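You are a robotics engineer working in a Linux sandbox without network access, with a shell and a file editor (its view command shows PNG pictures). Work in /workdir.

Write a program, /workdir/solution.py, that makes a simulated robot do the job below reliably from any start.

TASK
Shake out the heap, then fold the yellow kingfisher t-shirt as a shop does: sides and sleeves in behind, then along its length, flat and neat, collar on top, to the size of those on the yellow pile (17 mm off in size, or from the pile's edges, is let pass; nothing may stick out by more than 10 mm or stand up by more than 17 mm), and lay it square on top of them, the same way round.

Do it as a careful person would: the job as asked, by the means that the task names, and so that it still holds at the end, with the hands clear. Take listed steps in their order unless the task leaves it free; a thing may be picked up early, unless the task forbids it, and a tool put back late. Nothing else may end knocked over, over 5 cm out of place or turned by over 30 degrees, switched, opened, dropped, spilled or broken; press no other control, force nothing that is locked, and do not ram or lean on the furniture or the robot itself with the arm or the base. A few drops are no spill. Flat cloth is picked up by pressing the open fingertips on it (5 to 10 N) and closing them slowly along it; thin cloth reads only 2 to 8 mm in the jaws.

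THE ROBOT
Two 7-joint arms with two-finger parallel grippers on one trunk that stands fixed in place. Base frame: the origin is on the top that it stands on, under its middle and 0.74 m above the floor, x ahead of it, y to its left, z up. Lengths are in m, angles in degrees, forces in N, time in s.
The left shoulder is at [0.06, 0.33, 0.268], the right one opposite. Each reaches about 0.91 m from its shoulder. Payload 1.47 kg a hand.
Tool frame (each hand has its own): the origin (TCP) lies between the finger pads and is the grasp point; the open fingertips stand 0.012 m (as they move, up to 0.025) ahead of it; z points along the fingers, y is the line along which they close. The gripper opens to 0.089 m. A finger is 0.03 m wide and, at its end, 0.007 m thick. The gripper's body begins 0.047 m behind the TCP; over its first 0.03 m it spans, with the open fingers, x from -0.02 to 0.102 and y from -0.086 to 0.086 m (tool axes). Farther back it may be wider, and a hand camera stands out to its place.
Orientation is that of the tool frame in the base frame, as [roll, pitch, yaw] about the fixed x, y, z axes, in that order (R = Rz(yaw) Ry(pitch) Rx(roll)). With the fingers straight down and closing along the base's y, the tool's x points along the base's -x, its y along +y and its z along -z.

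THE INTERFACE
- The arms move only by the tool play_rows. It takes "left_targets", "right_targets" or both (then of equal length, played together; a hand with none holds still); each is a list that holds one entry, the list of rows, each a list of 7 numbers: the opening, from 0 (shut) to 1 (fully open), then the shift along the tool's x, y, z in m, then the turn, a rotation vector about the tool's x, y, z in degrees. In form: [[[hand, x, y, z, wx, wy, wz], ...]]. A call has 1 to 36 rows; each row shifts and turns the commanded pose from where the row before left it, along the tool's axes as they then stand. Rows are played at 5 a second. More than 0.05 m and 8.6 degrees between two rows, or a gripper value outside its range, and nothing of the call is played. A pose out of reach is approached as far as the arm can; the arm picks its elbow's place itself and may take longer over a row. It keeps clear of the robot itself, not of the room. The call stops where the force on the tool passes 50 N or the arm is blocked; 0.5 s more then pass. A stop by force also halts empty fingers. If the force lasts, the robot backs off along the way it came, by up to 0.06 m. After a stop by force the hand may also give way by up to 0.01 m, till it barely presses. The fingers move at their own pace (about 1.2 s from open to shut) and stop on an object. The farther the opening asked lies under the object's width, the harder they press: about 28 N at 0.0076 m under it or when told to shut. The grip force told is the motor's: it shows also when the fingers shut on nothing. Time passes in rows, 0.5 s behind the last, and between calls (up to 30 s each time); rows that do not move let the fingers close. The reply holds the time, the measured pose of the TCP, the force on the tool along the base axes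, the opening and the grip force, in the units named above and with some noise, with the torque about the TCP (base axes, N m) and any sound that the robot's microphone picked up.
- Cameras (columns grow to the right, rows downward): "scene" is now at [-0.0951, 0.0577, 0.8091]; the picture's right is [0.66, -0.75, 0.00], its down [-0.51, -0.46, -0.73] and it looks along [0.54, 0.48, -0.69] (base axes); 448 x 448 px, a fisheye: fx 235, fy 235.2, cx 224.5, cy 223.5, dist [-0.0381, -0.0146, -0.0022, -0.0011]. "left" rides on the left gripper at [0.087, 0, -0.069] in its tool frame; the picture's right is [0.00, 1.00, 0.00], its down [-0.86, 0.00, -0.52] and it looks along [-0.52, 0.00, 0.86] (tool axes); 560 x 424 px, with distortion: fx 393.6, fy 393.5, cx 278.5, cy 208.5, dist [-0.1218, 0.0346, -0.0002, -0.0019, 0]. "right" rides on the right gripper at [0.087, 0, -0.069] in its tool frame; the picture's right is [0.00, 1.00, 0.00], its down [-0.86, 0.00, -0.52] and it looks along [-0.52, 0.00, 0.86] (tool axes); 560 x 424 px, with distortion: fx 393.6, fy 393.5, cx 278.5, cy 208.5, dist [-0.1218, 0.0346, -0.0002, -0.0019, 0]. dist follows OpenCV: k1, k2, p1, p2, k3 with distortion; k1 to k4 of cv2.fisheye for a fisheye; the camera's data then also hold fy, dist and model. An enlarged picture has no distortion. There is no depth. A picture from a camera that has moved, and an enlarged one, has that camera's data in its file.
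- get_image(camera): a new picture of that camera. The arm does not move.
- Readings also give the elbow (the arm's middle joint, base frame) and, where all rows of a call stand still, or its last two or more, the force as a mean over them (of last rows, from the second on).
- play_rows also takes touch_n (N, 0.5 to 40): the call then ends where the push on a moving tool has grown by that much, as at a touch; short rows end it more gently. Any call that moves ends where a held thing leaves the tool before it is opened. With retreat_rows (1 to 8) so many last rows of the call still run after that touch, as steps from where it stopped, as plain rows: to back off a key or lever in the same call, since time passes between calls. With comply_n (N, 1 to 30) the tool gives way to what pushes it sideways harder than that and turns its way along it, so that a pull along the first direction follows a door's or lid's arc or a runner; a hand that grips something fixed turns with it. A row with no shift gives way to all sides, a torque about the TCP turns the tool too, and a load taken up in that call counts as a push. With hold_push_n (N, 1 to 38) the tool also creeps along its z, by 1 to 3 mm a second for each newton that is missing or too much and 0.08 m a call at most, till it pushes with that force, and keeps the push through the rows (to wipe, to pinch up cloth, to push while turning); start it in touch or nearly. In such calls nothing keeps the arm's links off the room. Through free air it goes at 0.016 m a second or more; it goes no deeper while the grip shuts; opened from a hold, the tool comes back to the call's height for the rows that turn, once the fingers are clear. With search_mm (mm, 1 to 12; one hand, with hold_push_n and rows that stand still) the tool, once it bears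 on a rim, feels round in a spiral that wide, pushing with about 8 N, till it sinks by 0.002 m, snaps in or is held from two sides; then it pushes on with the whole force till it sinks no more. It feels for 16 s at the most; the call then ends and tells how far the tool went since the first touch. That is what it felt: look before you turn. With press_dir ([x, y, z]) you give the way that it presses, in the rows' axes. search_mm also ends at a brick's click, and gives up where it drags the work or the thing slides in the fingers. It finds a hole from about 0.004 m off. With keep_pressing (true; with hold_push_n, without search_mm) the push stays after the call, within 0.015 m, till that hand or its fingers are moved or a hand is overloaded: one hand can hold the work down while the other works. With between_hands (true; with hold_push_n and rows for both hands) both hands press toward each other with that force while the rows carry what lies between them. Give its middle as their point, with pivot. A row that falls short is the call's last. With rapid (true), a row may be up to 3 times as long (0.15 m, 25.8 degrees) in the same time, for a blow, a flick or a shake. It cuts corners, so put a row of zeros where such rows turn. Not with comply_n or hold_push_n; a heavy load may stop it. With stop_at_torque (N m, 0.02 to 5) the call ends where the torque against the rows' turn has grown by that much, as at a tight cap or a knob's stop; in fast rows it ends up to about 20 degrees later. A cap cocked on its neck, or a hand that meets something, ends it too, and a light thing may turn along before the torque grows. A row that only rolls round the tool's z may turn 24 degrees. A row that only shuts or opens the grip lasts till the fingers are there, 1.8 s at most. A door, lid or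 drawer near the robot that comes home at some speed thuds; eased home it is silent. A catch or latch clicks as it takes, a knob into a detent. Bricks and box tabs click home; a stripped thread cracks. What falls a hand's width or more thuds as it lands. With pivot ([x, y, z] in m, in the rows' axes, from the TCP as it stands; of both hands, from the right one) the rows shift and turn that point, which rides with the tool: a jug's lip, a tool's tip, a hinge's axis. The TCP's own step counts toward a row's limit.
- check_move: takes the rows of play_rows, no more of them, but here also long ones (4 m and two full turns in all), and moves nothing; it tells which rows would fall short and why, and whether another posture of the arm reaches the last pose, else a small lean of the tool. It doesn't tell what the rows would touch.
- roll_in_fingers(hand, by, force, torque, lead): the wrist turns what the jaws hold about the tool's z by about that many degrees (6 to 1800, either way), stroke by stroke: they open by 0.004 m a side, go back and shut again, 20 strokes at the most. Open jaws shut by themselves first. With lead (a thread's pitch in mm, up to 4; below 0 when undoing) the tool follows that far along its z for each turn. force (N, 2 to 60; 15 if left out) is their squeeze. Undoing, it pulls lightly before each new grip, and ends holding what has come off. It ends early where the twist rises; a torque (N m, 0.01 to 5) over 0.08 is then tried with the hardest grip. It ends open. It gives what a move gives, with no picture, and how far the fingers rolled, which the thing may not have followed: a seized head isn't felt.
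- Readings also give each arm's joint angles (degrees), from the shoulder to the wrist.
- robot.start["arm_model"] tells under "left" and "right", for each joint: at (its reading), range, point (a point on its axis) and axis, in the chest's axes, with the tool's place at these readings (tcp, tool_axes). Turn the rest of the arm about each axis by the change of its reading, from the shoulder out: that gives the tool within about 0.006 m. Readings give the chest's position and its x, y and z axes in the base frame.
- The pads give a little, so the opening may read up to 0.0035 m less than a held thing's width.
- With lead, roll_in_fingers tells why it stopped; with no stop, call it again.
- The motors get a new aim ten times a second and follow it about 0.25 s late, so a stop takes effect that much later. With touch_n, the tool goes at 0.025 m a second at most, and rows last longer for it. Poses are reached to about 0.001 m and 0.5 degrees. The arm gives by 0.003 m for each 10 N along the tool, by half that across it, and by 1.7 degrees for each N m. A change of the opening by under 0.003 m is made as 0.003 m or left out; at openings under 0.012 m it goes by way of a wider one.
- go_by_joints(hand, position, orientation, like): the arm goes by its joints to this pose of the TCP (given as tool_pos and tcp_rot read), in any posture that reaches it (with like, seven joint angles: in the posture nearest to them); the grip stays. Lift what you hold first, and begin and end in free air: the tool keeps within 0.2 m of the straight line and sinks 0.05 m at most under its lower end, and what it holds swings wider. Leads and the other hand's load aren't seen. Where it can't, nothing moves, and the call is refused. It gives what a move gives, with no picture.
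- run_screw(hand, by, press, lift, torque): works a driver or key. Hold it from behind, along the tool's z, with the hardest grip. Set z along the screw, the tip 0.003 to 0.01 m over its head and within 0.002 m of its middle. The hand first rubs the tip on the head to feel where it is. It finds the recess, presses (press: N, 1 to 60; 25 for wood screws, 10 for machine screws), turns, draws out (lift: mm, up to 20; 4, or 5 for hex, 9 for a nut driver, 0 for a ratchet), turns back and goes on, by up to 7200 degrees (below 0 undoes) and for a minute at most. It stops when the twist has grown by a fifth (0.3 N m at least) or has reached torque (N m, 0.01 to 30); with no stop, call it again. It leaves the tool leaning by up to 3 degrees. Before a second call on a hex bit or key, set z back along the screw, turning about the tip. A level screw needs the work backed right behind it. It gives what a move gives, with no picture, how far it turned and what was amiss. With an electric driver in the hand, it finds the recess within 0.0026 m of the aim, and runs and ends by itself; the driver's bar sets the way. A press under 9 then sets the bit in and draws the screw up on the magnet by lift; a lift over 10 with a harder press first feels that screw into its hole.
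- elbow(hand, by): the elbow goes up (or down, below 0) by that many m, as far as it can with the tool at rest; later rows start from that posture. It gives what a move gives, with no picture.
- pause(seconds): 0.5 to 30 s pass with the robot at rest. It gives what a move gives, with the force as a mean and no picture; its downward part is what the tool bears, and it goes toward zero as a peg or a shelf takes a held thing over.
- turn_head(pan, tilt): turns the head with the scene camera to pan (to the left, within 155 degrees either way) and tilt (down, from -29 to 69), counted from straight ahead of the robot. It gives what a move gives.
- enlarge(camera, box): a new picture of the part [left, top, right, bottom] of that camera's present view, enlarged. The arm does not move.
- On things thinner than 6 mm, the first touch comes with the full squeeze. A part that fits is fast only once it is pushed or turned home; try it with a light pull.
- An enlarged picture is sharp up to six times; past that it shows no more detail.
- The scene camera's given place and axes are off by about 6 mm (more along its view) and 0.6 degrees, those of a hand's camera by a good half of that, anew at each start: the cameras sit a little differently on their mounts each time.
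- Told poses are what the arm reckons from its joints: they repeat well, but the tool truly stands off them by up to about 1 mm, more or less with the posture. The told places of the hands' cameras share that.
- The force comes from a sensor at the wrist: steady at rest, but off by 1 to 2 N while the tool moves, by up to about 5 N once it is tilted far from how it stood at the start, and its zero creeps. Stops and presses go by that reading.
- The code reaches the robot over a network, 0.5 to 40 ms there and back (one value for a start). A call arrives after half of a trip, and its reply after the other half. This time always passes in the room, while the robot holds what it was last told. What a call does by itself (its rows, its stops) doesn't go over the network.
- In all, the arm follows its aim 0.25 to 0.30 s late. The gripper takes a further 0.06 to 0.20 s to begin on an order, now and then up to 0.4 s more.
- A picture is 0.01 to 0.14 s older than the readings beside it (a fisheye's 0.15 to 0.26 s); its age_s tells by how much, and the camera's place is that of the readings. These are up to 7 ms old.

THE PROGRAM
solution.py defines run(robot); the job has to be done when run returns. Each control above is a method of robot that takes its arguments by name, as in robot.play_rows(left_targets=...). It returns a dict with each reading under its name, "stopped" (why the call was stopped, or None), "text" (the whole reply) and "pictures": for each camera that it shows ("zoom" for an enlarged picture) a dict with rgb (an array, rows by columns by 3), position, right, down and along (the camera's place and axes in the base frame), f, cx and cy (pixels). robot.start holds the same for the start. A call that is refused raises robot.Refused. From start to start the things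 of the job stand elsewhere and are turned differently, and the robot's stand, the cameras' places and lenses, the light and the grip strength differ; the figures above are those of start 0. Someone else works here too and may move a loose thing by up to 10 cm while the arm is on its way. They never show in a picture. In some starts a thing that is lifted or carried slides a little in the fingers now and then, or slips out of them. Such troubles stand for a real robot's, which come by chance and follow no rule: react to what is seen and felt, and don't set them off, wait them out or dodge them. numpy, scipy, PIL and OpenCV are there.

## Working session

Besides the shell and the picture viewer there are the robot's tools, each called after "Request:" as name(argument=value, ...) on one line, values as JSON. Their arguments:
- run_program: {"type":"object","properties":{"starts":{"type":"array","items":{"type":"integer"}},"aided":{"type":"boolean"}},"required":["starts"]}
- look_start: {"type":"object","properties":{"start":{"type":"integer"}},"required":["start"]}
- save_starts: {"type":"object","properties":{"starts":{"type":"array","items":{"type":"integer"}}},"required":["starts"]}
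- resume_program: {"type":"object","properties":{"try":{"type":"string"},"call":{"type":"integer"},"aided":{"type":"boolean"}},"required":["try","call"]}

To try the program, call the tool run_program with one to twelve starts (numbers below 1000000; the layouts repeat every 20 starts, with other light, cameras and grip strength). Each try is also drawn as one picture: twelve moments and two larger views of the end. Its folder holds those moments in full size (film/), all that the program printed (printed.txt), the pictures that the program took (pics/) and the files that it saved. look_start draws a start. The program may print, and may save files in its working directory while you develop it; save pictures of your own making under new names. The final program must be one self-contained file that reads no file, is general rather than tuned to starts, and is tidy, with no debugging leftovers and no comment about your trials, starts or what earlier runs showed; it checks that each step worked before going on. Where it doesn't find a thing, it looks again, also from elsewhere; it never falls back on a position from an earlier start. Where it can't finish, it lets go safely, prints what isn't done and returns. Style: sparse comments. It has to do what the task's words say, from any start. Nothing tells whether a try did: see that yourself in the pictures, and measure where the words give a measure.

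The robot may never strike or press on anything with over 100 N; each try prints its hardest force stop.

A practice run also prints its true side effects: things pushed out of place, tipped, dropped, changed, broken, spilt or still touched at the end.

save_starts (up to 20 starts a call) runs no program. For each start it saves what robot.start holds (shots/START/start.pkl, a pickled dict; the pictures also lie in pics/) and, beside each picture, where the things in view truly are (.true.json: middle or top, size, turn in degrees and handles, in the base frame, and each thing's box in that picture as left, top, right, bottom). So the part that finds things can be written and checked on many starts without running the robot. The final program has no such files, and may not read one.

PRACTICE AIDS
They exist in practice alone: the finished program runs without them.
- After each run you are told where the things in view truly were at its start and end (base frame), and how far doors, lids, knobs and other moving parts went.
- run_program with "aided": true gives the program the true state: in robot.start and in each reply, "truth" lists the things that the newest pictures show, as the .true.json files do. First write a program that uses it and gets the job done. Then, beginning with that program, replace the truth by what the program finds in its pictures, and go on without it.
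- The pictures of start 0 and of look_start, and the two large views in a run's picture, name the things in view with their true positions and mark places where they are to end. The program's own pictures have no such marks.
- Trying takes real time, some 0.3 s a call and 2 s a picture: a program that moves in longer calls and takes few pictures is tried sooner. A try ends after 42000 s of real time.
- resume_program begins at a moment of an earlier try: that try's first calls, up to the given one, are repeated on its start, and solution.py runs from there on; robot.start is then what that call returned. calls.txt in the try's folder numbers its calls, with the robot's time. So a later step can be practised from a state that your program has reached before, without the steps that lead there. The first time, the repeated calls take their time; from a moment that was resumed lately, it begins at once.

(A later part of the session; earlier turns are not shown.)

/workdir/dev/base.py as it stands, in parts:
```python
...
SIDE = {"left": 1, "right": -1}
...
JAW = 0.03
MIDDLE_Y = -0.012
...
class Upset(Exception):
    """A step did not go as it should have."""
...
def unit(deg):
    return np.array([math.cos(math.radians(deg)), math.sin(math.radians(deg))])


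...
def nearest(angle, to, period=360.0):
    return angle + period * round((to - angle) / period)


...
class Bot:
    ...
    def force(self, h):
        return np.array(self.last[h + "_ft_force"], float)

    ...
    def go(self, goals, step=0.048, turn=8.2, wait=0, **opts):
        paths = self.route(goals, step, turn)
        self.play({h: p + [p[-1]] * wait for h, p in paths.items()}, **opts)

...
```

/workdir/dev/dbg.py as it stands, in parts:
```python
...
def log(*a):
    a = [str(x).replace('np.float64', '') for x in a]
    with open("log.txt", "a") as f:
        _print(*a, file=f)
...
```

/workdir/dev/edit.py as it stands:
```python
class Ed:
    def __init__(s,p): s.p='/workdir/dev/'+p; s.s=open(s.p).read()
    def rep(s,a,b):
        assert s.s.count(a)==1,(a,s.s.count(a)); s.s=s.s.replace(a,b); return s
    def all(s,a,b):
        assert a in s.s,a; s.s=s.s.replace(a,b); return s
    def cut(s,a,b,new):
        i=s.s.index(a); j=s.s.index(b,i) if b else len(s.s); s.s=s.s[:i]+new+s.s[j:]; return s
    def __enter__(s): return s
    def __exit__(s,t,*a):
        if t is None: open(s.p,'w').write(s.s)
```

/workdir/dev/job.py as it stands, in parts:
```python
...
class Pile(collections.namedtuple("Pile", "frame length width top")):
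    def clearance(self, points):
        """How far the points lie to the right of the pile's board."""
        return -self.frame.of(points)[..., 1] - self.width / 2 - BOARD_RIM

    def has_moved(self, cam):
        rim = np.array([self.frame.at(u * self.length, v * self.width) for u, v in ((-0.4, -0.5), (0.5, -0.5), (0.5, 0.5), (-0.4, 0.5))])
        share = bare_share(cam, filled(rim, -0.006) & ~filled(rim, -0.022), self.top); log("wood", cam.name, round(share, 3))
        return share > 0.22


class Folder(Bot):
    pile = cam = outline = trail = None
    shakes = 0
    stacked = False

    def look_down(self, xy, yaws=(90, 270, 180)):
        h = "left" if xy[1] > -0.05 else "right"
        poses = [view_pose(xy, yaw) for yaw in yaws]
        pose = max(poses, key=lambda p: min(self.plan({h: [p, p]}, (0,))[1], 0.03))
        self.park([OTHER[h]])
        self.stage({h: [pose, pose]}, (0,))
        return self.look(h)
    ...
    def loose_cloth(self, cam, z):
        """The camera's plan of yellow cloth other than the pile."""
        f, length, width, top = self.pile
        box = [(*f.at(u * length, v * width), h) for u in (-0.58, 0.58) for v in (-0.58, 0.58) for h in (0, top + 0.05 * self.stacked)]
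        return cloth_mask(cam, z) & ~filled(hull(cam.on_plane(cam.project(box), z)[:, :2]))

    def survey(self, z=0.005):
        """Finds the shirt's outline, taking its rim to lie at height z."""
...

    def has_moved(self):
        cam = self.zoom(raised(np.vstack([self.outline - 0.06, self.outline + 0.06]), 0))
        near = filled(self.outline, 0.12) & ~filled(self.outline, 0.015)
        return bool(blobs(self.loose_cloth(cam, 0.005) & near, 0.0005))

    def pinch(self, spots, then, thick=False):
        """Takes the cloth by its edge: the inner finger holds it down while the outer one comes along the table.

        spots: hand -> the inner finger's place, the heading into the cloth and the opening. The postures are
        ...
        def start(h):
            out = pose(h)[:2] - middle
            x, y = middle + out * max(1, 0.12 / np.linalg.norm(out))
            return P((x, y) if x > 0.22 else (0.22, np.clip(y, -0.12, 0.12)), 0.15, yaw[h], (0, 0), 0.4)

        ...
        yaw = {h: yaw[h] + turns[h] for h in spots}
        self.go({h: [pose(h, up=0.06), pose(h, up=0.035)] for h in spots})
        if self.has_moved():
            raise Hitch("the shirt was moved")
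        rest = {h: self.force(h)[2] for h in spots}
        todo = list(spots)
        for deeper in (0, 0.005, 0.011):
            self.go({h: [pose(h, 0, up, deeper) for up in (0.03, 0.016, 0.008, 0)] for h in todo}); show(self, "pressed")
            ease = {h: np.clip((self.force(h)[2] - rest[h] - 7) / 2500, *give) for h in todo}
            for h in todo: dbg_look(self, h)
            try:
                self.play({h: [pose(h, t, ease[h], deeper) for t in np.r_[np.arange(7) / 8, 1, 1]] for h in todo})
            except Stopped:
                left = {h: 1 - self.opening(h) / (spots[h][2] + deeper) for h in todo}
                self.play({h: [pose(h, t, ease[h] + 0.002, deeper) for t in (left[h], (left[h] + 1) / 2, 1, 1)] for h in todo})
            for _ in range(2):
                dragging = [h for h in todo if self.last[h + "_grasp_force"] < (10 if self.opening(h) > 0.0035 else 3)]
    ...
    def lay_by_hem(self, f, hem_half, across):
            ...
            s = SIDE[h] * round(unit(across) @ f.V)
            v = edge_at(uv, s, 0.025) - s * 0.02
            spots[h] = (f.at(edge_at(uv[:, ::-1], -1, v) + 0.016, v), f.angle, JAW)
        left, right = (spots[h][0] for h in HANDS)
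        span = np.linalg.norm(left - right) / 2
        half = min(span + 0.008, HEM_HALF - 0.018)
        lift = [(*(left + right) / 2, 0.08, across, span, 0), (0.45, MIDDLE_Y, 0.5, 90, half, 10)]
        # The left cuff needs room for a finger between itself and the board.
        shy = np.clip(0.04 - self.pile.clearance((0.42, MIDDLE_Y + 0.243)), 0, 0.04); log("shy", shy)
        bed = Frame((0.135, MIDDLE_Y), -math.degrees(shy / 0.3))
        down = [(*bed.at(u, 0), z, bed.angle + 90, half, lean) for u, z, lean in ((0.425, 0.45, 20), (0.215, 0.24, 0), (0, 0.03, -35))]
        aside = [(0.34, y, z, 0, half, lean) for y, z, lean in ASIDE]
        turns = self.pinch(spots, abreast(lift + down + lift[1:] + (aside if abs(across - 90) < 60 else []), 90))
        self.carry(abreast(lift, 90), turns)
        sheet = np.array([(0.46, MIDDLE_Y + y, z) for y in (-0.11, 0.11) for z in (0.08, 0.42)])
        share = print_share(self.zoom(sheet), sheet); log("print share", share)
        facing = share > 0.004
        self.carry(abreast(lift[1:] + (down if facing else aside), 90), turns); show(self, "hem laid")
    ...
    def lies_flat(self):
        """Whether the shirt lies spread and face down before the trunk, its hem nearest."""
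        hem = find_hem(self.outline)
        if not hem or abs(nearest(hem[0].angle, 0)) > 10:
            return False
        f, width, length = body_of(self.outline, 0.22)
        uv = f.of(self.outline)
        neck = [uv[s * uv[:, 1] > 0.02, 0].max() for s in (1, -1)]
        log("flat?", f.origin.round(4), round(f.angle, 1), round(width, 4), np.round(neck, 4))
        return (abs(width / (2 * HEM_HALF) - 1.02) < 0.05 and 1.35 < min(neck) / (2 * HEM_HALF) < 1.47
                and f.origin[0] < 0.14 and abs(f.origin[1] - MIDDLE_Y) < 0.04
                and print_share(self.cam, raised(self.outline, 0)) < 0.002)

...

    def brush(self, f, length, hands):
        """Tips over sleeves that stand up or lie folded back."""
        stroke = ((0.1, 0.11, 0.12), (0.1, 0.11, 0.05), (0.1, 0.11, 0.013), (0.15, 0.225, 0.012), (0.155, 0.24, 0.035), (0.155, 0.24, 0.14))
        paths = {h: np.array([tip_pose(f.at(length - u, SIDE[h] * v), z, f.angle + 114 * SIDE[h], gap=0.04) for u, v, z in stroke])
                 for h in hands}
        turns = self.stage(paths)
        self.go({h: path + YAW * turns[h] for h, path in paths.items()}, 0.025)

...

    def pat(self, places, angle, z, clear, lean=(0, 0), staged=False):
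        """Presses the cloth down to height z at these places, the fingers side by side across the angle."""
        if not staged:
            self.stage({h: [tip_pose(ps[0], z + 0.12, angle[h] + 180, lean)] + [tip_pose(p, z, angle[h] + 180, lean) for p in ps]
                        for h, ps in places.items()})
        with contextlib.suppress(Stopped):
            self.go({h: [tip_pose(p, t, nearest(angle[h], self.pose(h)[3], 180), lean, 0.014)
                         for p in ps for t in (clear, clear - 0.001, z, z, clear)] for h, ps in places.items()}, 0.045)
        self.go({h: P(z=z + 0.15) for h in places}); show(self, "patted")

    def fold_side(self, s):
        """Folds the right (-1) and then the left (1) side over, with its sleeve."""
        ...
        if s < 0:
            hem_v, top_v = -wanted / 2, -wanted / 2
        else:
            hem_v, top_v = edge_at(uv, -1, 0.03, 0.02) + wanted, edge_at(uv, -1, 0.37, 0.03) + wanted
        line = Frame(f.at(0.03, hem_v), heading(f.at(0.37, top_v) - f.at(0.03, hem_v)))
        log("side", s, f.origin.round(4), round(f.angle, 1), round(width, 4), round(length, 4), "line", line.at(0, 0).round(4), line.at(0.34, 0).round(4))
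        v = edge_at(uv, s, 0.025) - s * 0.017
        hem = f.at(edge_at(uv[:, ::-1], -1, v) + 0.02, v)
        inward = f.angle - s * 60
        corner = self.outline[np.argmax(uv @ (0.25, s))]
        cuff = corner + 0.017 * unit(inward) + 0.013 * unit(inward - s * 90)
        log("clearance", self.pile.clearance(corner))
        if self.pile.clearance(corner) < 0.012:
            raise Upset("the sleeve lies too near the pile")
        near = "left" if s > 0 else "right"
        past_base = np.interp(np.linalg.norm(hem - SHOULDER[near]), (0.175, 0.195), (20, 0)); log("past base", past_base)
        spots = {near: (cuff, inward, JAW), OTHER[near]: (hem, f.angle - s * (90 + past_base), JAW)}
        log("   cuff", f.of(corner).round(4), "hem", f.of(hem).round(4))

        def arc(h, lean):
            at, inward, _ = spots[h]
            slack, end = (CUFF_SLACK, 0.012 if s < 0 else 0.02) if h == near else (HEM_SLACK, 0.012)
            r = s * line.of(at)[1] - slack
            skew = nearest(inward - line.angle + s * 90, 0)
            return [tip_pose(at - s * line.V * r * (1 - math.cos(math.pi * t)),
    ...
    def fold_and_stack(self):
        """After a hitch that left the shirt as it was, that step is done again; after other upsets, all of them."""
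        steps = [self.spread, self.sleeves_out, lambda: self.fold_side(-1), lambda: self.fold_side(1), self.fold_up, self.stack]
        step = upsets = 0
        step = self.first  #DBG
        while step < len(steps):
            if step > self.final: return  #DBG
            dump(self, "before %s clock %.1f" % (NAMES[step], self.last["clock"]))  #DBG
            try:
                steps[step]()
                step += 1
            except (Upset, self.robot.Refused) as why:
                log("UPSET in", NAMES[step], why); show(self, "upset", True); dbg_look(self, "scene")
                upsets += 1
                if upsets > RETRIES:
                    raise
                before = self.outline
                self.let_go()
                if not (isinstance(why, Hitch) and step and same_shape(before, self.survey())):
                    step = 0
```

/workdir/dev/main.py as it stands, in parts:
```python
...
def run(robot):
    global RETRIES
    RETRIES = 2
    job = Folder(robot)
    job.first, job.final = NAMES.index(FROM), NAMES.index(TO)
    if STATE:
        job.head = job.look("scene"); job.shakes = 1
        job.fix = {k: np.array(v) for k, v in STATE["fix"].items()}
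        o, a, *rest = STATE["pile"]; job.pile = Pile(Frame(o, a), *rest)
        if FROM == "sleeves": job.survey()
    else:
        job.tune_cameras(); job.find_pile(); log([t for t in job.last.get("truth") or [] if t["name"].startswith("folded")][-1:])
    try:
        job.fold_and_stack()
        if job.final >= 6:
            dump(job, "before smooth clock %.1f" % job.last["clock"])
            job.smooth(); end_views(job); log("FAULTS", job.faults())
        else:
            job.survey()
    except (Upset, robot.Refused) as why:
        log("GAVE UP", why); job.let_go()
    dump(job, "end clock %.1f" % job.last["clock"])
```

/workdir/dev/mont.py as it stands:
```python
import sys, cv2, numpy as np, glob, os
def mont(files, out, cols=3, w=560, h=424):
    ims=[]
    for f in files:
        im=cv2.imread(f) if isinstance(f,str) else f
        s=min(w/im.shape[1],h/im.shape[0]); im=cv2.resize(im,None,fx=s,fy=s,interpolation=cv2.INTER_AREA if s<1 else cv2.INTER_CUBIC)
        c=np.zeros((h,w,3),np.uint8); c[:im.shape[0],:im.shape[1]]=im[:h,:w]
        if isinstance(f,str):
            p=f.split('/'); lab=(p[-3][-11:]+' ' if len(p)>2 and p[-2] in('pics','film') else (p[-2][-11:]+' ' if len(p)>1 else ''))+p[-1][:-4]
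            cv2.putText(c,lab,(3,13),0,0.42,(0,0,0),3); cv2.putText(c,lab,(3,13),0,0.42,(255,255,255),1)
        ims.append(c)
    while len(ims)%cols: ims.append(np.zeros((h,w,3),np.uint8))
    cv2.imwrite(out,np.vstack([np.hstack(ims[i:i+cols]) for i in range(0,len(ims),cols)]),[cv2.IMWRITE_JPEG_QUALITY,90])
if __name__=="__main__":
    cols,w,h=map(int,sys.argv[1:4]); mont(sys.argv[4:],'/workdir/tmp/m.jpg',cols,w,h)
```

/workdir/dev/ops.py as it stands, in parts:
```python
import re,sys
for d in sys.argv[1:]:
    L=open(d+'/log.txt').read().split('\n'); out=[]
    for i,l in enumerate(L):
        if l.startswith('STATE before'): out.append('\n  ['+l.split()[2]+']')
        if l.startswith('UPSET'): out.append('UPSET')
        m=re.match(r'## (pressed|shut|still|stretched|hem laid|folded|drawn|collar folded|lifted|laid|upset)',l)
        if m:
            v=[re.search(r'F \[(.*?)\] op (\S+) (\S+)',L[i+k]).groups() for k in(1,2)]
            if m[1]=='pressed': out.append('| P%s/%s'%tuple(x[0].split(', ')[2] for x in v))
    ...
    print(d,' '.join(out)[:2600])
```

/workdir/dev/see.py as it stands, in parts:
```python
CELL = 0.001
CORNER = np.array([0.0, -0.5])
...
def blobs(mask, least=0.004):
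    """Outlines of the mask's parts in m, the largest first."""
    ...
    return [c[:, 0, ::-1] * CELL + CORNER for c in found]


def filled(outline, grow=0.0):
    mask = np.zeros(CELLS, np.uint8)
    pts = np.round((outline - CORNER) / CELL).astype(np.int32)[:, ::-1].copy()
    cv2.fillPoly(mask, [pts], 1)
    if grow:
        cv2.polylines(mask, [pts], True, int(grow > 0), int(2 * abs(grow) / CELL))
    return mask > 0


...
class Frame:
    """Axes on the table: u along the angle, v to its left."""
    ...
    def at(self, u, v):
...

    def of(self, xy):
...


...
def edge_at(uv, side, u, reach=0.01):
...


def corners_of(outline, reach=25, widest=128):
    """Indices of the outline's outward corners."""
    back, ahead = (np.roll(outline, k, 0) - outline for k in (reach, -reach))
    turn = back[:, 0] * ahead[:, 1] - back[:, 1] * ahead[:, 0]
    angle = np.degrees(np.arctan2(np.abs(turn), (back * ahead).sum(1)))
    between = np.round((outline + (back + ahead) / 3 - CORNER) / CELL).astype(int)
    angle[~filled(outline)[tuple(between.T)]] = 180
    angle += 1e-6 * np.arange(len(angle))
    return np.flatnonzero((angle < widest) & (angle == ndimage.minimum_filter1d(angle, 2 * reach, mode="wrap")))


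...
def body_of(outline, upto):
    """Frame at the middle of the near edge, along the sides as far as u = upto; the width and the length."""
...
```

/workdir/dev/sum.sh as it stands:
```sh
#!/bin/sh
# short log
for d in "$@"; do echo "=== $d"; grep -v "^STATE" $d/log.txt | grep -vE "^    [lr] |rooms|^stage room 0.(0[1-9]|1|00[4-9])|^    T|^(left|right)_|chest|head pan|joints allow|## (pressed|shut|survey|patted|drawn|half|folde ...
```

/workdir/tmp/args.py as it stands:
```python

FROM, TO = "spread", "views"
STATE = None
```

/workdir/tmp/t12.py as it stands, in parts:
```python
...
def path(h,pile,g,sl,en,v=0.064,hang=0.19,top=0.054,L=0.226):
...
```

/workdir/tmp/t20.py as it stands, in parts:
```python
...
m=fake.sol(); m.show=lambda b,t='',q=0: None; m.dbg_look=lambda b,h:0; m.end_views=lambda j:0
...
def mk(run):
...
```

View /workdir/tmp/m.jpg

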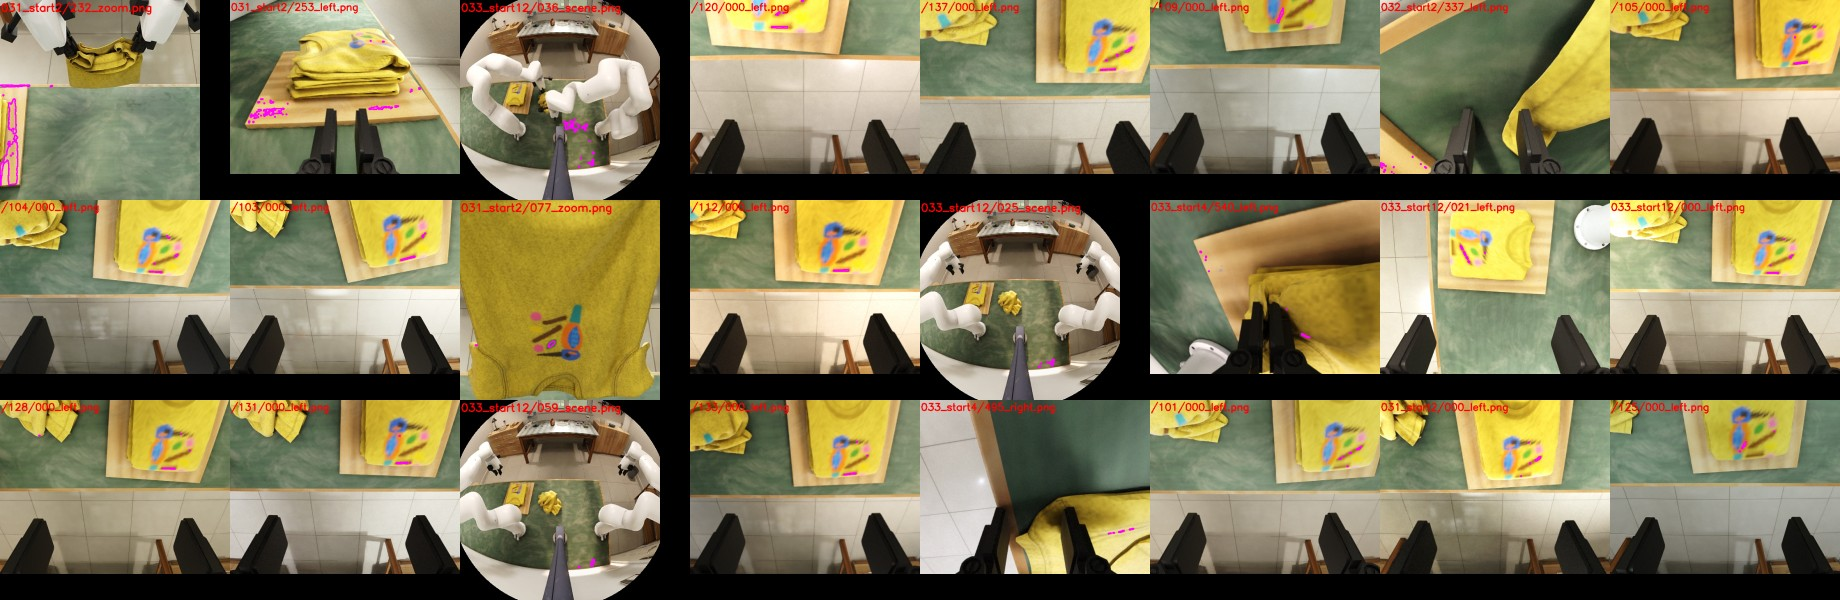

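```bash
cd /workdir && cp dev/job.py tmp/job_033.py && python3 - <<'E'
import sys; sys.path.insert(0,'dev')
from edit import Ed
with Ed('job.py') as e:
    e.cut("    def brush(self","    def pat(self",'''    def press_sleeves(self):
        f, _, length = body_of(self.outline, 0.22)
        cloth = filled(self.outline)
        spots = ((0.089, 0.16), (0.124, 0.165), (0.159, 0.17), (0.114, 0.205), (0.144, 0.205))
        places = {h: [f.at(length - u, s * v) for u, v in spots] for h, s in SIDE.items()}
        places = {h: [p for p in ps if cloth[cells(p)] and self.pile.clearance(p) > 0.03] for h, ps in places.items()}
        self.pat({h: ps for h, ps in places.items() if ps}, {h: f.angle + 25 * s for h, s in SIDE.items()}, 0.002, 0.035)

''')
    e.rep("self.spread, self.sleeves_out,","self.spread, self.press_sleeves,")
    e.rep("for t in (clear, clear - 0.001, z, z, clear)]","for t in (clear, clear - 0.001, z + 0.011, z, z, clear)]")
    e.cut("        inward = f.angle - s * 60\n","        near = \"left\" if s > 0",'''        corner, inward, jaw = self.outline[np.argmax(uv @ (0.25, s))], f.angle - s * 60, JAW
        cuff = corner + 0.017 * unit(inward) + 0.013 * unit(inward - s * 90)
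        if s * f.of(corner)[1] < edge_at(uv, s, 0.2) * s + 0.058:
            # The sleeve is curled under: it goes over as it lies, held by its rolled edge.
            corner, inward, jaw = f.at(length - 0.115, edge_at(uv, s, length - 0.115)), f.angle - s * 97, JAW + 0.006; log("CURLED")
            cuff = corner + 0.021 * unit(inward)
        log("clearance", self.pile.clearance(corner))
        if self.pile.clearance(corner) < 0.023:
            raise Upset("the sleeve lies too near the pile")
''')
    e.rep("(0.175, 0.195), (20, 0))","(0.165, 0.195), (30, 0))")
    e.rep("near: (cuff, inward, JAW)","near: (cuff, inward, jaw)")
    e.rep("shy = np.clip(0.04 - self.pile.clearance((0.42, MIDDLE_Y + 0.243)), 0, 0.04)","shy = np.clip(0.05 - self.pile.clearance((0.435, MIDDLE_Y + 0.254)), 0, 0.06)")
    e.rep("bed = Frame((0.135, MIDDLE_Y), -math.degrees(shy / 0.3))","bed = Frame((0.135, MIDDLE_Y - 0.3 * shy), -math.degrees(0.7 * shy / 0.333))")
    e.rep("abs(nearest(hem[0].angle, 0)) > 10","abs(nearest(hem[0].angle, 0)) > 12")
    e.rep("and f.origin[0] < 0.14 and abs(f.origin[1] - MIDDLE_Y) < 0.04\n","and f.origin[0] < 0.14 and abs(f.origin[1] - MIDDLE_Y) < 0.03 and self.pile.clearance(self.outline).min() > 0.026\n")
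    e.rep('''            ease = {h: np.clip(''','''            if not thick and any(self.force(h)[2] - rest[h] > 21 for h in todo):
                raise Upset("something hard lies under the fingers")
            ease = {h: np.clip(''')
    e.rep('''        near = filled(self.outline, 0.12) & ~filled(self.outline, 0.015)
        return bool(blobs(self.loose_cloth(cam, 0.005) & near, 0.0005))
''','''        near = filled(self.outline, 0.12) & ~filled(self.outline, 0.015)
        if np.linalg.norm(self.outline.mean(0) - self.doubted) < 0.005 or not blobs(self.loose_cloth(cam, 0.005) & near, 0.0005):
            return False
        self.doubted = self.outline.mean(0)
        return True
''')
    e.rep("    def has_moved(self):\n",'''    def has_moved(self):
        """Whether cloth shows outside the outline, unless a second survey has borne that outline out."""
''')
    e.rep("    shakes = 0\n","    shakes = doubted = 0\n")
with Ed('see.py') as e:
    e.rep("def filled(outline","def cells(points):\n    return tuple(np.round((points - CORNER) / CELL).astype(int).T)\n\n\ndef filled(outline")
    e.rep('''    between = np.round((outline + (back + ahead) / 3 - CORNER) / CELL).astype(int)
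    angle[~filled(outline)[tuple(between.T)]] = 180''','''    angle[~filled(outline)[cells(outline + (back + ahead) / 3)]] = 180''')
with Ed('main.py') as e:
    e.rep("    if STATE:\n","    if STATES:\n        STATE = min(STATES, key=lambda s: abs(s[0] - robot.start['clock']))[1]\n")
E
cat > dev/go.sh <<'E'
#!/bin/sh
# usage: go.sh FROM TO [rundirs]   (states taken from the rundirs' logs, lines 'before FROM', chosen by clock)
cd /workdir
A=$1; B=$2; shift; shift
printf '\nFROM, TO = "%s", "%s"\nSTATES = [\n' "$A" "$B" > tmp/args.py
for d in "$@"; do grep -E "^STATE before $A" $d/log.txt | sed -E 's/^.*clock ([0-9.]+) (.*)$/(\1, \2),/' >> tmp/args.py; done
echo "]" >> tmp/args.py
dev/mk.sh dev/main.py tmp/args.py
E
dev/go.sh sleeves views runs/033_start3 runs/033_start4; cut -c1-30 tmp/args.py; cat > tmp/t26.py <<'E'
import sys; sys.path.insert(0,'/workdir/tmp')
from t20 import *
for run,n in (('033_start3',83),('033_start4',108),('033_start10',107)):
    r,j,P=mk(run); r.scene=glob.glob(P+'%03d_zoom.png'%n)[0] if glob.glob(P+'%03d_zoom.png'%n) else glob.glob(P+'%03d_zoom.png'%(n+1))[0]
    j.survey(); print(run,j.lies_flat(),j.pile.clearance(j.outline).min()); j.press_sleeves(); j.fold_side(-1)
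    try: j.fold_side(1)
    except m.Upset as e: print(e)
E
ls runs/033_start10/pics | grep "1[01]._zoom.png"; python3 tmp/t26.py 2>&1 | grep -v "rooms\|wood" | cut -c1-150; grep -n "^ *8[2-4]\|^ *10[7-9]" runs/033_start3/calls.txt runs/033_start4/calls.txt | cut -c1-120
```

```text
FROM, TO = "sleeves", "views"
STATES = [
(102.6, {'fix': {'scene': [0.0
(420.0, {'fix': {'scene': [0.0
(143.3, {'fix': {'scene': [-0.
(226.2, {'fix': {'scene': [-0.
(669.2, {'fix': {'scene': [-0.
]
106_zoom.png
115_zoom.png
119_zoom.png
hem misfit 0.06
flat? [ 0.108  -0.0107] -0.5 0.328 [0.4395 0.4395]
033_start3 True 0.05918520126750782
stage room 0.050 {'left': ([25.0, 1.0, 0.0, 131.0, 0.0, 49.0, 49.0], np.float64(0.0)), 'right': ([21.0, -2.0, 0.0, 133.0, -0.0, 49.0, 47.0], np.float6
side -1 [ 0.108  -0.0107] -0.5 0.328 0.4395 line [ 0.1371 -0.1035] [ 0.4771 -0.1067]
clearance 0.5166290613999929
past base 8.925330880027921
   cuff [ 0.3261 -0.2263] hem [ 0.0227 -0.1464]
stage room 0.024 {'left': ([0.0, 23.0, 75.0, 121.0, -27.0, 56.0, 99.0], np.float64(0.0)), 'right': ([15.0, -12.0, 0.0, 144.0, -0.0, 49.0, 46.0], np.fl
side 1 [ 0.108  -0.0107] -0.5 0.328 0.4395 line [0.1382 0.0106] [ 0.4776 -0.0089]
CURLED
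clearance 0.09896925822659619
past base 0.0
   cuff [0.3245 0.2052] hem [0.0192 0.1466]
stage room 0.004 {'left': ([21.0, -7.0, 0.0, 139.0, 0.0, 49.0, 13.0], np.float64(0.0)), 'right': ([0.0, 23.0, 75.0, 121.0, -27.0, 56.0, 91.0], np.floa
   ! left t=43.9 [ 0.412 -0.2    0.048] elbow 0.199 miss 0.003 [ 62.  83.   1.  12. -14. 106.  62.]
   ! left t=43.9 [ 0.412 -0.207  0.049] elbow 0.199 miss 0.011 [ 62.  83.  -1.  12. -13. 106.  62.]
   ! left t=43.9 [ 0.412 -0.215  0.054] elbow 0.198 miss 0.018 [ 63.  82.  -2.  12. -11. 107.  62.]
   ! left t=43.9 [ 0.412 -0.22   0.085] elbow 0.198 miss 0.028 [ 63.  80.  -3.  12.  -9. 109.  61.]
   ! left t=43.9 [ 0.412 -0.22   0.125] elbow 0.199 miss 0.038 [ 63.  78.  -4.  12.  -8. 112.  60.]
   ! right t=43.9 [ 0.112 -0.138  0.043] elbow 0.162 miss 0.000 [-71.  46. 125. 179. -54.  46. 114.]
   ! right t=43.9 [ 0.111 -0.146  0.048] elbow 0.157 miss 0.000 [-74.  51. 127. 181. -53.  50. 113.]
   ! right t=43.9 [ 0.11  -0.151  0.079] elbow 0.156 miss 0.000 [-76.  63. 134. 180. -46.  63. 110.]
   ! left t=45.8 [ 0.412 -0.22   0.125] elbow 0.205 miss 0.010 [ 62.  76.  -4.  12.  -6. 108.  60.]
   ! left t=45.8 [ 0.412 -0.22   0.125] elbow 0.211 miss 0.000 [ 60.  83.  -2.  -2.  -4. 110.  59.]
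   ! left t=45.8 [ 0.412 -0.22   0.125] elbow 0.213 miss 0.000 [ 59.  91.  -1. -17.  -3. 111.  59.]
   ! left t=45.8 [ 0.412 -0.22   0.125] elbow 0.211 miss 0.000 [ 58.  98.   1. -28.  -1. 111.  58.]
   ! left t=47.1 [ 0.425 -0.182  0.114] elbow 0.216 miss 0.000 [ 55. 104.   1. -38.  -1. 114.  54.]
   ! left t=47.1 [ 0.438 -0.144  0.103] elbow 0.219 miss 0.000 [ 52. 109.   1. -46.  -1. 117.  50.]
   ! left t=47.1 [ 0.451 -0.106  0.092] elbow 0.222 miss 0.000 [ 49. 113.   2. -52.  -2. 119.  46.]
   ! left t=47.1 [ 0.464 -0.069  0.081] elbow 0.224 miss 0.000 [ 46. 117.   2. -58.  -2. 121.  42.]
   ! left t=47.1 [ 0.477 -0.031  0.07 ] elbow 0.225 miss 0.000 [ 42. 121.   2. -63.  -2. 122.  37.]
   ! left t=47.1 [ 0.477 -0.031  0.069] elbow 0.224 miss 0.000 [ 42. 121.   2. -63.  -2. 121.  37.]
   ! left t=47.1 [ 0.477 -0.031  0.042] elbow 0.215 miss 0.000 [ 42. 125.   2. -63.  -2. 118.  37.]
   ! left t=47.1 [ 0.477 -0.031  0.031] elbow 0.211 miss 0.000 [ 42. 126.   2. -63.  -2. 117.  37.]
   ! left t=47.1 [ 0.477 -0.031  0.031] elbow 0.211 miss 0.000 [ 42. 126.   2. -63.  -2. 117.  37.]
   ! left t=47.1 [ 0.477 -0.031  0.07 ] elbow 0.225 miss 0.000 [ 42. 121.   2. -63.  -2. 122.  37.]
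   ! left t=47.1 [ 0.442 -0.029  0.07 ] elbow 0.209 miss 0.000 [ 45. 125.   2. -70.  -2. 125.  39.]
   ! left t=47.1 [ 0.442 -0.029  0.069] elbow 0.209 miss 0.000 [ 45. 125.   2. -70.  -2. 125.  39.]
   ! left t=47.1 [ 0.442 -0.029  0.042] elbow 0.199 miss 0.000 [ 45. 129.   2. -70.  -2. 121.  39.]
   ! left t=47.1 [ 0.442 -0.029  0.031] elbow 0.195 miss 0.000 [ 45. 130.   2. -70.  -2. 120.  39.]
   ! left t=47.1 [ 0.442 -0.029  0.031] elbow 0.195 miss 0.000 [ 45. 130.   2. -70.  -2. 120.  39.]
   ! left t=47.1 [ 0.442 -0.029  0.07 ] elbow 0.209 miss 0.000 [ 45. 125.   2. -70.  -2. 125.  39.]
   ! left t=47.1 [ 0.407 -0.027  0.07 ] elbow 0.194 miss 0.000 [ 47. 128.   1. -76.  -1. 128.  42.]
   ! left t=47.1 [ 0.407 -0.027  0.069] elbow 0.194 miss 0.000 [ 47. 128.   1. -76.  -1. 128.  42.]
   ! left t=47.1 [ 0.407 -0.027  0.042] elbow 0.183 miss 0.000 [ 47. 132.   2. -76.  -1. 124.  42.]
   ! left t=47.1 [ 0.407 -0.027  0.031] elbow 0.179 miss 0.000 [ 47. 134.   2. -76.  -1. 123.  42.]
   ! left t=47.1 [ 0.407 -0.027  0.031] elbow 0.179 miss 0.000 [ 47. 134.   2. -76.  -1. 123.  42.]
   ! left t=47.1 [ 0.407 -0.027  0.07 ] elbow 0.194 miss 0.000 [ 47. 128.   1. -76.  -2. 128.  42.]
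   ! left t=47.1 [ 0.431 -0.051  0.07 ] elbow 0.206 miss 0.000 [ 47. 124.   1. -68.  -2. 124.  42.]
   ! left t=47.1 [ 0.454 -0.075  0.07 ] elbow 0.217 miss 0.000 [ 47. 119.   1. -59.  -2. 120.  42.]
   ! left t=47.1 [ 0.454 -0.075  0.069] elbow 0.217 miss 0.000 [ 47. 119.   1. -59.  -2. 120.  42.]
   ! left t=47.1 [ 0.454 -0.075  0.042] elbow 0.209 miss 0.000 [ 47. 123.   2. -60.  -1. 117.  42.]
   ! left t=47.1 [ 0.454 -0.075  0.031] elbow 0.205 miss 0.000 [ 47. 124.   2. -60.  -1. 116.  42.]
   ! left t=47.1 [ 0.454 -0.075  0.031] elbow 0.205 miss 0.000 [ 47. 124.   2. -60.  -1. 116.  42.]
   ! left t=47.1 [ 0.454 -0.075  0.07 ] elbow 0.217 miss 0.000 [ 47. 119.   1. -59.  -2. 120.  42.]
   ! left t=47.1 [ 0.419 -0.073  0.07 ] elbow 0.202 miss 0.000 [ 49. 123.   1. -66.  -1. 123.  44.]
   ! left t=47.1 [ 0.419 -0.073  0.069] elbow 0.202 miss 0.000 [ 49. 123.   1. -66.  -1. 123.  44.]
   ! left t=47.1 [ 0.419 -0.073  0.042] elbow 0.193 miss 0.000 [ 49. 126.   1. -66.  -1. 120.  45.]
   ! left t=47.1 [ 0.419 -0.073  0.031] elbow 0.190 miss 0.000 [ 49. 128.   1. -66.  -1. 118.  45.]
   ! left t=47.1 [ 0.419 -0.073  0.031] elbow 0.190 miss 0.000 [ 49. 128.   1. -66.  -1. 118.  45.]
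   ! left t=47.1 [ 0.419 -0.073  0.07 ] elbow 0.202 miss 0.000 [ 49. 123.   1. -66.  -1. 123.  44.]
   ! left t=47.1 [ 0.384 -0.071  0.07 ] elbow 0.188 miss 0.000 [ 52. 126.   1. -72.  -1. 126.  47.]
   ! left t=54.8 [ 0.384 -0.071  0.069] elbow 0.187 miss 0.000 [ 52. 126.   1. -72.  -1. 126.  47.]
   ! left t=54.8 [ 0.384 -0.071  0.042] elbow 0.178 miss 0.000 [ 52. 130.   1. -72.  -1. 122.  47.]
   ! left t=54.8 [ 0.384 -0.071  0.031] elbow 0.174 miss 0.000 [ 52. 131.   1. -72.  -1. 121.  47.]
   ! left t=54.8 [ 0.384 -0.071  0.031] elbow 0.174 miss 0.000 [ 52. 131.   1. -72.  -1. 121.  47.]
   ! left t=54.8 [ 0.384 -0.071  0.07 ] elbow 0.188 miss 0.000 [ 52. 126.   1. -72.  -1. 126.  47.]
   ! left t=54.8 [ 0.408 -0.095  0.07 ] elbow 0.199 miss 0.000 [ 51. 121.   1. -63.  -1. 122.  47.]
   ! left t=54.8 [ 0.432 -0.118  0.07 ] elbow 0.210 miss 0.000 [ 51. 117.   1. -54.  -1. 118.  47.]
   ! left t=54.8 [ 0.432 -0.118  0.069] elbow 0.210 miss 0.000 [ 51. 117.   1. -54.  -1. 117.  47.]
   ! left t=54.8 [ 0.432 -0.118  0.042] elbow 0.203 miss 0.000 [ 51. 120.   1. -55.  -1. 115.  47.]
   ! left t=54.8 [ 0.432 -0.118  0.031] elbow 0.200 miss 0.000 [ 51. 121.   1. -55.  -1. 113.  47.]
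   ! left t=54.8 [ 0.432 -0.118  0.031] elbow 0.200 miss 0.000 [ 51. 121.   1. -55.  -1. 113.  47.]
   ! left t=54.8 [ 0.432 -0.118  0.07 ] elbow 0.210 miss 0.000 [ 51. 117.   1. -54.  -1. 118.  47.]
   ! left t=54.8 [ 0.397 -0.116  0.07 ] elbow 0.195 miss 0.000 [ 53. 120.   1. -61.  -1. 121.  49.]
   ! left t=54.8 [ 0.397 -0.116  0.069] elbow 0.195 miss 0.000 [ 53. 120.   1. -61.  -1. 120.  49.]
   ! left t=54.8 [ 0.397 -0.116  0.042] elbow 0.188 miss 0.000 [ 53. 124.   1. -61.  -1. 117.  49.]
   ! left t=54.8 [ 0.397 -0.116  0.031] elbow 0.185 miss 0.000 [ 53. 125.   1. -61.  -1. 116.  49.]
   ! left t=54.8 [ 0.397 -0.116  0.031] elbow 0.185 miss 0.000 [ 53. 125.   1. -61.  -1. 116.  49.]
   ! left t=54.8 [ 0.397 -0.116  0.07 ] elbow 0.195 miss 0.000 [ 53. 120.   1. -61.  -1. 121.  49.]
   ! left t=58.9 [ 0.397 -0.116  0.113] elbow 0.206 miss 0.000 [ 53. 114.   1. -59.  -1. 125.  49.]
   ! left t=58.9 [ 0.397 -0.116  0.156] elbow 0.217 miss 0.000 [ 53. 108.   1. -56.  -1. 128.  49.]
hem misfit 0.17
flat? [ 0.0974 -0.0081] -0.0 0.3104 [0.4486 0.4417]
033_start4 True 0.07404613611232169
stage room 0.050 {'left': ([24.0, -0.0, 0.0, 132.0, 0.0, 49.0, 49.0], np.float64(0.0)), 'right': ([22.0, -2.0, 0.0, 133.0, -0.0, 49.0, 47.0], np.float
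side -1 [ 0.0974 -0.0081] -0.0 0.3104 0.4486 line [ 0.1273 -0.1003] [ 0.4673 -0.1005]
clearance 0.4899715609624607
past base 7.5672076258881695
   cuff [ 0.3138 -0.2357] hem [ 0.0199 -0.1434]
stage room 0.022 {'left': ([0.0, 23.0, 75.0, 121.0, -27.0, 56.0, 98.0], np.float64(0.0)), 'right': ([15.0, -16.0, 0.0, 148.0, -0.0, 49.0, 45.0], np.fl
side 1 [ 0.0974 -0.0081] -0.0 0.3104 0.4486 line [0.1274 0.0166] [0.4673 0.0091]
CURLED
clearance 0.08030949968216411
past base 0.0
   cuff [0.3336 0.174 ] hem [0.0295 0.1396]
stage room 0.010 {'left': ([49.0, -7.0, -25.0, 137.0, -4.0, 49.0, 20.0], np.float64(0.0)), 'right': ([0.0, 23.0, 75.0, 121.0, -27.0, 56.0, 90.0], np.f
Traceback (most recent call last):
  File "/workdir/tmp/t26.py", line 4, in <module>
    r,j,P=mk(run); r.scene=glob.glob(P+'%03d_zoom.png'%n)[0] if glob.glob(P+'%03d_zoom.png'%n) else glob.glob(P+'%03d_zoom.png'%(n+1))[0]
                                                                                                    ~~~~~~~~~~~~~~~~~~~~~~~~~~~~~~~~~~^^^
IndexError: list index out of range
runs/033_start3/calls.txt:82:82 124.3 s play_rows
runs/033_start3/calls.txt:83:83 128.4 s play_rows
runs/033_start3/calls.txt:84:84 130.2 s play_rows
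runs/033_start3/calls.txt:107:107 167.5 s play_rows
runs/033_start3/calls.txt:108:108 170.6 s play_rows
runs/033_start3/calls.txt:109:109 172.7 s play_rows
runs/033_start4/calls.txt:82:82 128.8 s enlarge
runs/033_start4/calls.txt:83:83 133.7 s play_rows
runs/033_start4/calls.txt:84:84 135.5 s play_rows
runs/033_start4/calls.txt:107:107 169.5 s play_rows
runs/033_start4/calls.txt:108:108 170.2 s play_rows
runs/033_start4/calls.txt:109:109 171.6 s play_rows
```

```bash
cd /workdir && awk '$2>100 && $2<107' runs/033_start3/calls.txt; echo; awk '$2>141 && $2<147' runs/033_start4/calls.txt
```

```text
66 100.2 s go_by_joints
67 102.6 s go_by_joints
68 102.6 s get_image
69 102.9 s enlarge
70 105.6 s go_by_joints

86 141.4 s go_by_joints
87 143.3 s go_by_joints
88 143.3 s get_image
89 143.7 s enlarge
90 145.6 s go_by_joints
```

Request:
resume_program(try="033_start3", call=67, aided=true)

```text
start 3: the program ran to its end; ended at 386 s after 139 calls; force stops 0; side effects: none; picture: runs/036_start3/film.png
truly, at the start (base frame, m): yellow kingfisher t-shirt middle [0.281, 0.093, 0.032], its own corners (two of the hem, then the upper outer ends) [[0.285, 0.014, 0.001], [0.276, 0.086, 0.001], [0.379, 0.142, 0.001], [0.204, 0.038, 0.001]], the middle of its top edge [0.303, 0.177, 0.005], 21% lying open; folded yellow t-shirt middle [0.34, 0.417, 0.043], turned 104.0 degrees; folded yellow t-shirt middle [0.33, 0.405, 0.022], turned 102.0 degrees; shirt ware board middle [0.336, 0.411, 0.006], turned 103.0 degrees
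truly, at the end (base frame, m): yellow kingfisher t-shirt middle [0.352, 0.417, 0.064], its own corners (two of the hem, then the upper outer ends) [[0.258, 0.361, 0.063], [0.233, 0.426, 0.063], [0.365, 0.408, 0.06], [0.366, 0.451, 0.072]], the middle of its top edge [0.243, 0.39, 0.061], 28% lying open; folded yellow t-shirt middle [0.34, 0.417, 0.043], turned 104.0 degrees; folded yellow t-shirt middle [0.33, 0.405, 0.022], turned 102.0 degrees; shirt ware board middle [0.336, 0.411, 0.006], turned 103.0 degrees
```

Request:
resume_program(try="033_start4", call=87, aided=true)

```text
start 4: the program ran to its end; ended at 433 s after 144 calls; force stops 0; side effects: none; picture: runs/037_start4/film.png
truly, at the start (base frame, m): yellow kingfisher t-shirt middle [0.299, 0.087, 0.032], its own corners (two of the hem, then the upper outer ends) [[0.295, 0.166, 0.001], [0.304, 0.094, 0.001], [0.201, 0.038, 0.001], [0.376, 0.142, 0.001]], the middle of its top edge [0.277, 0.003, 0.005], 20% lying open; folded yellow t-shirt middle [0.34, 0.399, 0.043], turned 84.0 degrees; folded yellow t-shirt middle [0.33, 0.401, 0.022], turned 82.0 degrees; shirt ware board middle [0.334, 0.395, 0.006], turned 83.0 degrees
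truly, at the end (base frame, m): yellow kingfisher t-shirt middle [0.352, 0.401, 0.065], its own corners (two of the hem, then the upper outer ends) [[0.25, 0.389, 0.06], [0.243, 0.445, 0.065], [0.384, 0.449, 0.062], [0.356, 0.426, 0.077]], the middle of its top edge [0.234, 0.414, 0.063], 28% lying open; folded yellow t-shirt middle [0.34, 0.399, 0.043], turned 84.0 degrees; folded yellow t-shirt middle [0.33, 0.401, 0.022], turned 82.0 degrees; shirt ware board middle [0.334, 0.395, 0.006], turned 83.0 degrees
```

```bash
cd /workdir; ls runs | tail -6; dev/sum.sh runs/036_start3 runs/037_start4 | cut -c1-260; python3 dev/ops.py runs/036_start3 runs/037_start4; for r in 036_start3 037_start4; do ls runs/$r/pics | grep png | sed 's/.png//' | tr '\n' ' '; echo; done
```

```text
033_start10
033_start12
033_start3
033_start4
036_start3
037_start4
=== runs/036_start3
side -1 [ 0.1088 -0.01  ] -0.6 0.3272 0.4387 line [ 0.1379 -0.1028] [ 0.4779 -0.1062]
past base 8.208955983474876
   cuff [ 0.3245 -0.2318] hem [ 0.0226 -0.1466]
side 1 [0.1079 0.0255] -1.4 0.2582 0.4387 line [0.1393 0.0824] [0.4792 0.0767]
CURLED
clearance 0.09719759116991927
past base 0.0
   cuff [0.3237 0.1762] hem [0.0227 0.1107]
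strip [ 0.1058 -0.0119] -0.2 0.1892 0.442 [(0.02, (0.0919), (-0.0906)), (0.1, (0.0943), (-0.0937)), (0.2, (0.0948), (-0.0953)), (0.3, (0.0951), (-0.0946)), (0.35, (0.0948), (-0.0947)), (0.4, (0.091), (-0.093))]
lines {'left': (0.034), 'right': (0.0372)}
pile [0.3395 0.4167] 14.4 [0.2218 0.181  0.046 ]
package [0.3388 0.0073] -2.0 0.1914 0.219
REPORT pile [0.34, 0.417, 0.043] 104.0 corners [[102.0, -95.0], [102.0, 93.0], [-98.0, 89.0], [-91.0, -90.0]] neck [-102.   -1.] own [[-94.0, -32.0], [-102.0, 35.0], [22.0, -15.0], [34.0, 28.0]] top 0.097 centre [11. -3.] 0.066
REPORT pile [0.34, 0.417, 0.043] 104.0 corners [[106.0, -95.0], [103.0, 93.0], [-100.0, 91.0], [-92.0, -93.0]] neck [-101.   -3.] own [[-93.0, -34.0], [-102.0, 35.0], [22.0, -15.0], [33.0, 27.0]] top 0.083 centre [12. -3.] 0.064
over [-0.0008  0.0071  0.0052  0.0134] 0.02780507682350967
FAULTS []
=== runs/037_start4
side -1 [ 0.0972 -0.008 ] -0.0 0.311 0.4478 line [ 0.1271 -0.1001] [ 0.4671 -0.1003]
past base 7.726893613629883
   cuff [ 0.3089 -0.2369] hem [ 0.02   -0.1436]
side 1 [0.0985 0.0214] -2.0 0.2591 0.4461 line [0.1306 0.0813] [0.4704 0.0694]
CURLED
clearance 0.07675911906659283
past base 0.0
   cuff [0.3311 0.159 ] hem [0.0244 0.1115]
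## still closing t=212.8 
## still closing t=213.9 
strip [ 0.0975 -0.0142] -1.3 0.1911 0.4476 [(0.02, (0.0947), (-0.0853)), (0.1, (0.0955), (-0.0953)), (0.2, (0.0957), (-0.096)), (0.3, (0.0951), (-0.0955)), (0.35, (0.0956), (-0.0924)), (0.4, (0.0913), (-0.0897))]
lines {'left': (0.0396), 'right': (0.0453)}
pile [0.3387 0.398 ] -5.4 [0.2207 0.1802 0.048 ]
package [ 0.3417 -0.0121] -2.5 0.1951 0.215
REPORT pile [0.339, 0.399, 0.043] 84.0 corners [[99.0, 100.0], [-98.0, 85.0], [-86.0, -85.0], [98.0, -88.0]] neck [-103.    6.] own [[-89.0, -19.0], [-99.0, 33.0], [40.0, 54.0], [13.0, 32.0]] top 0.098 centre [11.  3.] 0.067
REPORT pile [0.34, 0.399, 0.043] 84.0 corners [[100.0, 100.0], [-102.0, 88.0], [-89.0, -88.0], [97.0, -91.0]] neck [-107.    4.] own [[-88.0, -19.0], [-101.0, 36.0], [39.0, 54.0], [13.0, 29.0]] top 0.088 centre [12.  3.] 0.065
over [-0.0001  0.0117  0.0018  0.0076] 0.028201855579009377
FAULTS []
runs/036_start3 
  [sleeves] 
  [right] | P3.2/4.6 shut 2.4(25)/3.1(23) F7.6/8.6 fold 2.0(26)/3.1(22) 
  [left] | P3.6/3.2 shut 2.7(5)/2.0(26) F9.2/7.6 fold 2.7(5)/1.7(25) 
  [up] | P3.7/4.4 shut 2.7(9)/2.0(24) F8.4/7.9 draw 2.7(8)/2.0(26) coll 2.7(9)/2.0(25) 
  [stack] | P2.9/2.3 shut 6.8(15)/6.1(19) F18.2/12.4 lift 6.5(14)/6.1(18) laid 6.5(14)/5.4(18) 
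  [smooth]
runs/037_start4 
  [sleeves] 
  [right] | P3.3/4.6 shut 2.4(15)/2.4(20) F6.4/8.9 fold 2.4(15)/2.4(19) 
  [left] | P4.8/3.5 stil 3.5(7)/4.8(1) stil 3.5(6)/4.8(2) shut 3.5(6)/4.8(2) F10.5/3.6 fold 3.3(6)/2.0(19) 
  [up] | P2.8/2.1 shut 3.3(7)/3.3(6) F7.4/7.7 draw 3.3(7)/2.9(6) coll 3.3(7)/2.9(6) 
  [stack] | P3.6/1.2 shut 7.9(13)/7.7(14) F13.5/17.5 lift 6.8(11)/6.4(11) laid 6.4(10)/6.4(11) 
  [smooth]
085_scene 086_scene 087_zoom 096_scene 097_zoom 102_zoom 104_right 105_left 118_scene 119_zoom 124_zoom 126_left 127_right 140_scene 141_zoom 145_zoom 148_left 149_right 152_zoom 154_left 155_right 161_scene 162_zoom 170_left 172_left 174_scene 175_zoom 177_left 183_zoom 185_left 186_right 188_left 189_right 191_zoom 193_zoom 196_left 197_right 202_left 205_left 235_left 237_left 240_left 243_scene 
110_scene 111_scene 112_zoom 120_scene 121_zoom 125_zoom 128_right 129_left 141_scene 142_zoom 146_zoom 148_left 149_right 163_scene 164_zoom 168_zoom 170_left 171_right 175_zoom 177_left 178_right 184_scene 185_zoom 193_left 195_left 197_scene 198_zoom 200_left 205_zoom 207_left 208_right 211_left 212_right 214_zoom 216_zoom 218_left 219_right 225_left 227_left 261_left 263_left 266_left 268_scene 
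```

```bash
cd /workdir && P=runs/036_start3/pics; Q=runs/037_start4/pics; python3 dev/mont.py 5 380 330 $P/119_zoom.png $P/141_zoom.png $P/177_left.png $P/235_left.png $P/237_left.png $Q/142_zoom.png $Q/164_zoom.png $Q/200_left.png $Q/261_left.png $Q/263_left.png
```

```text
(no output)
```

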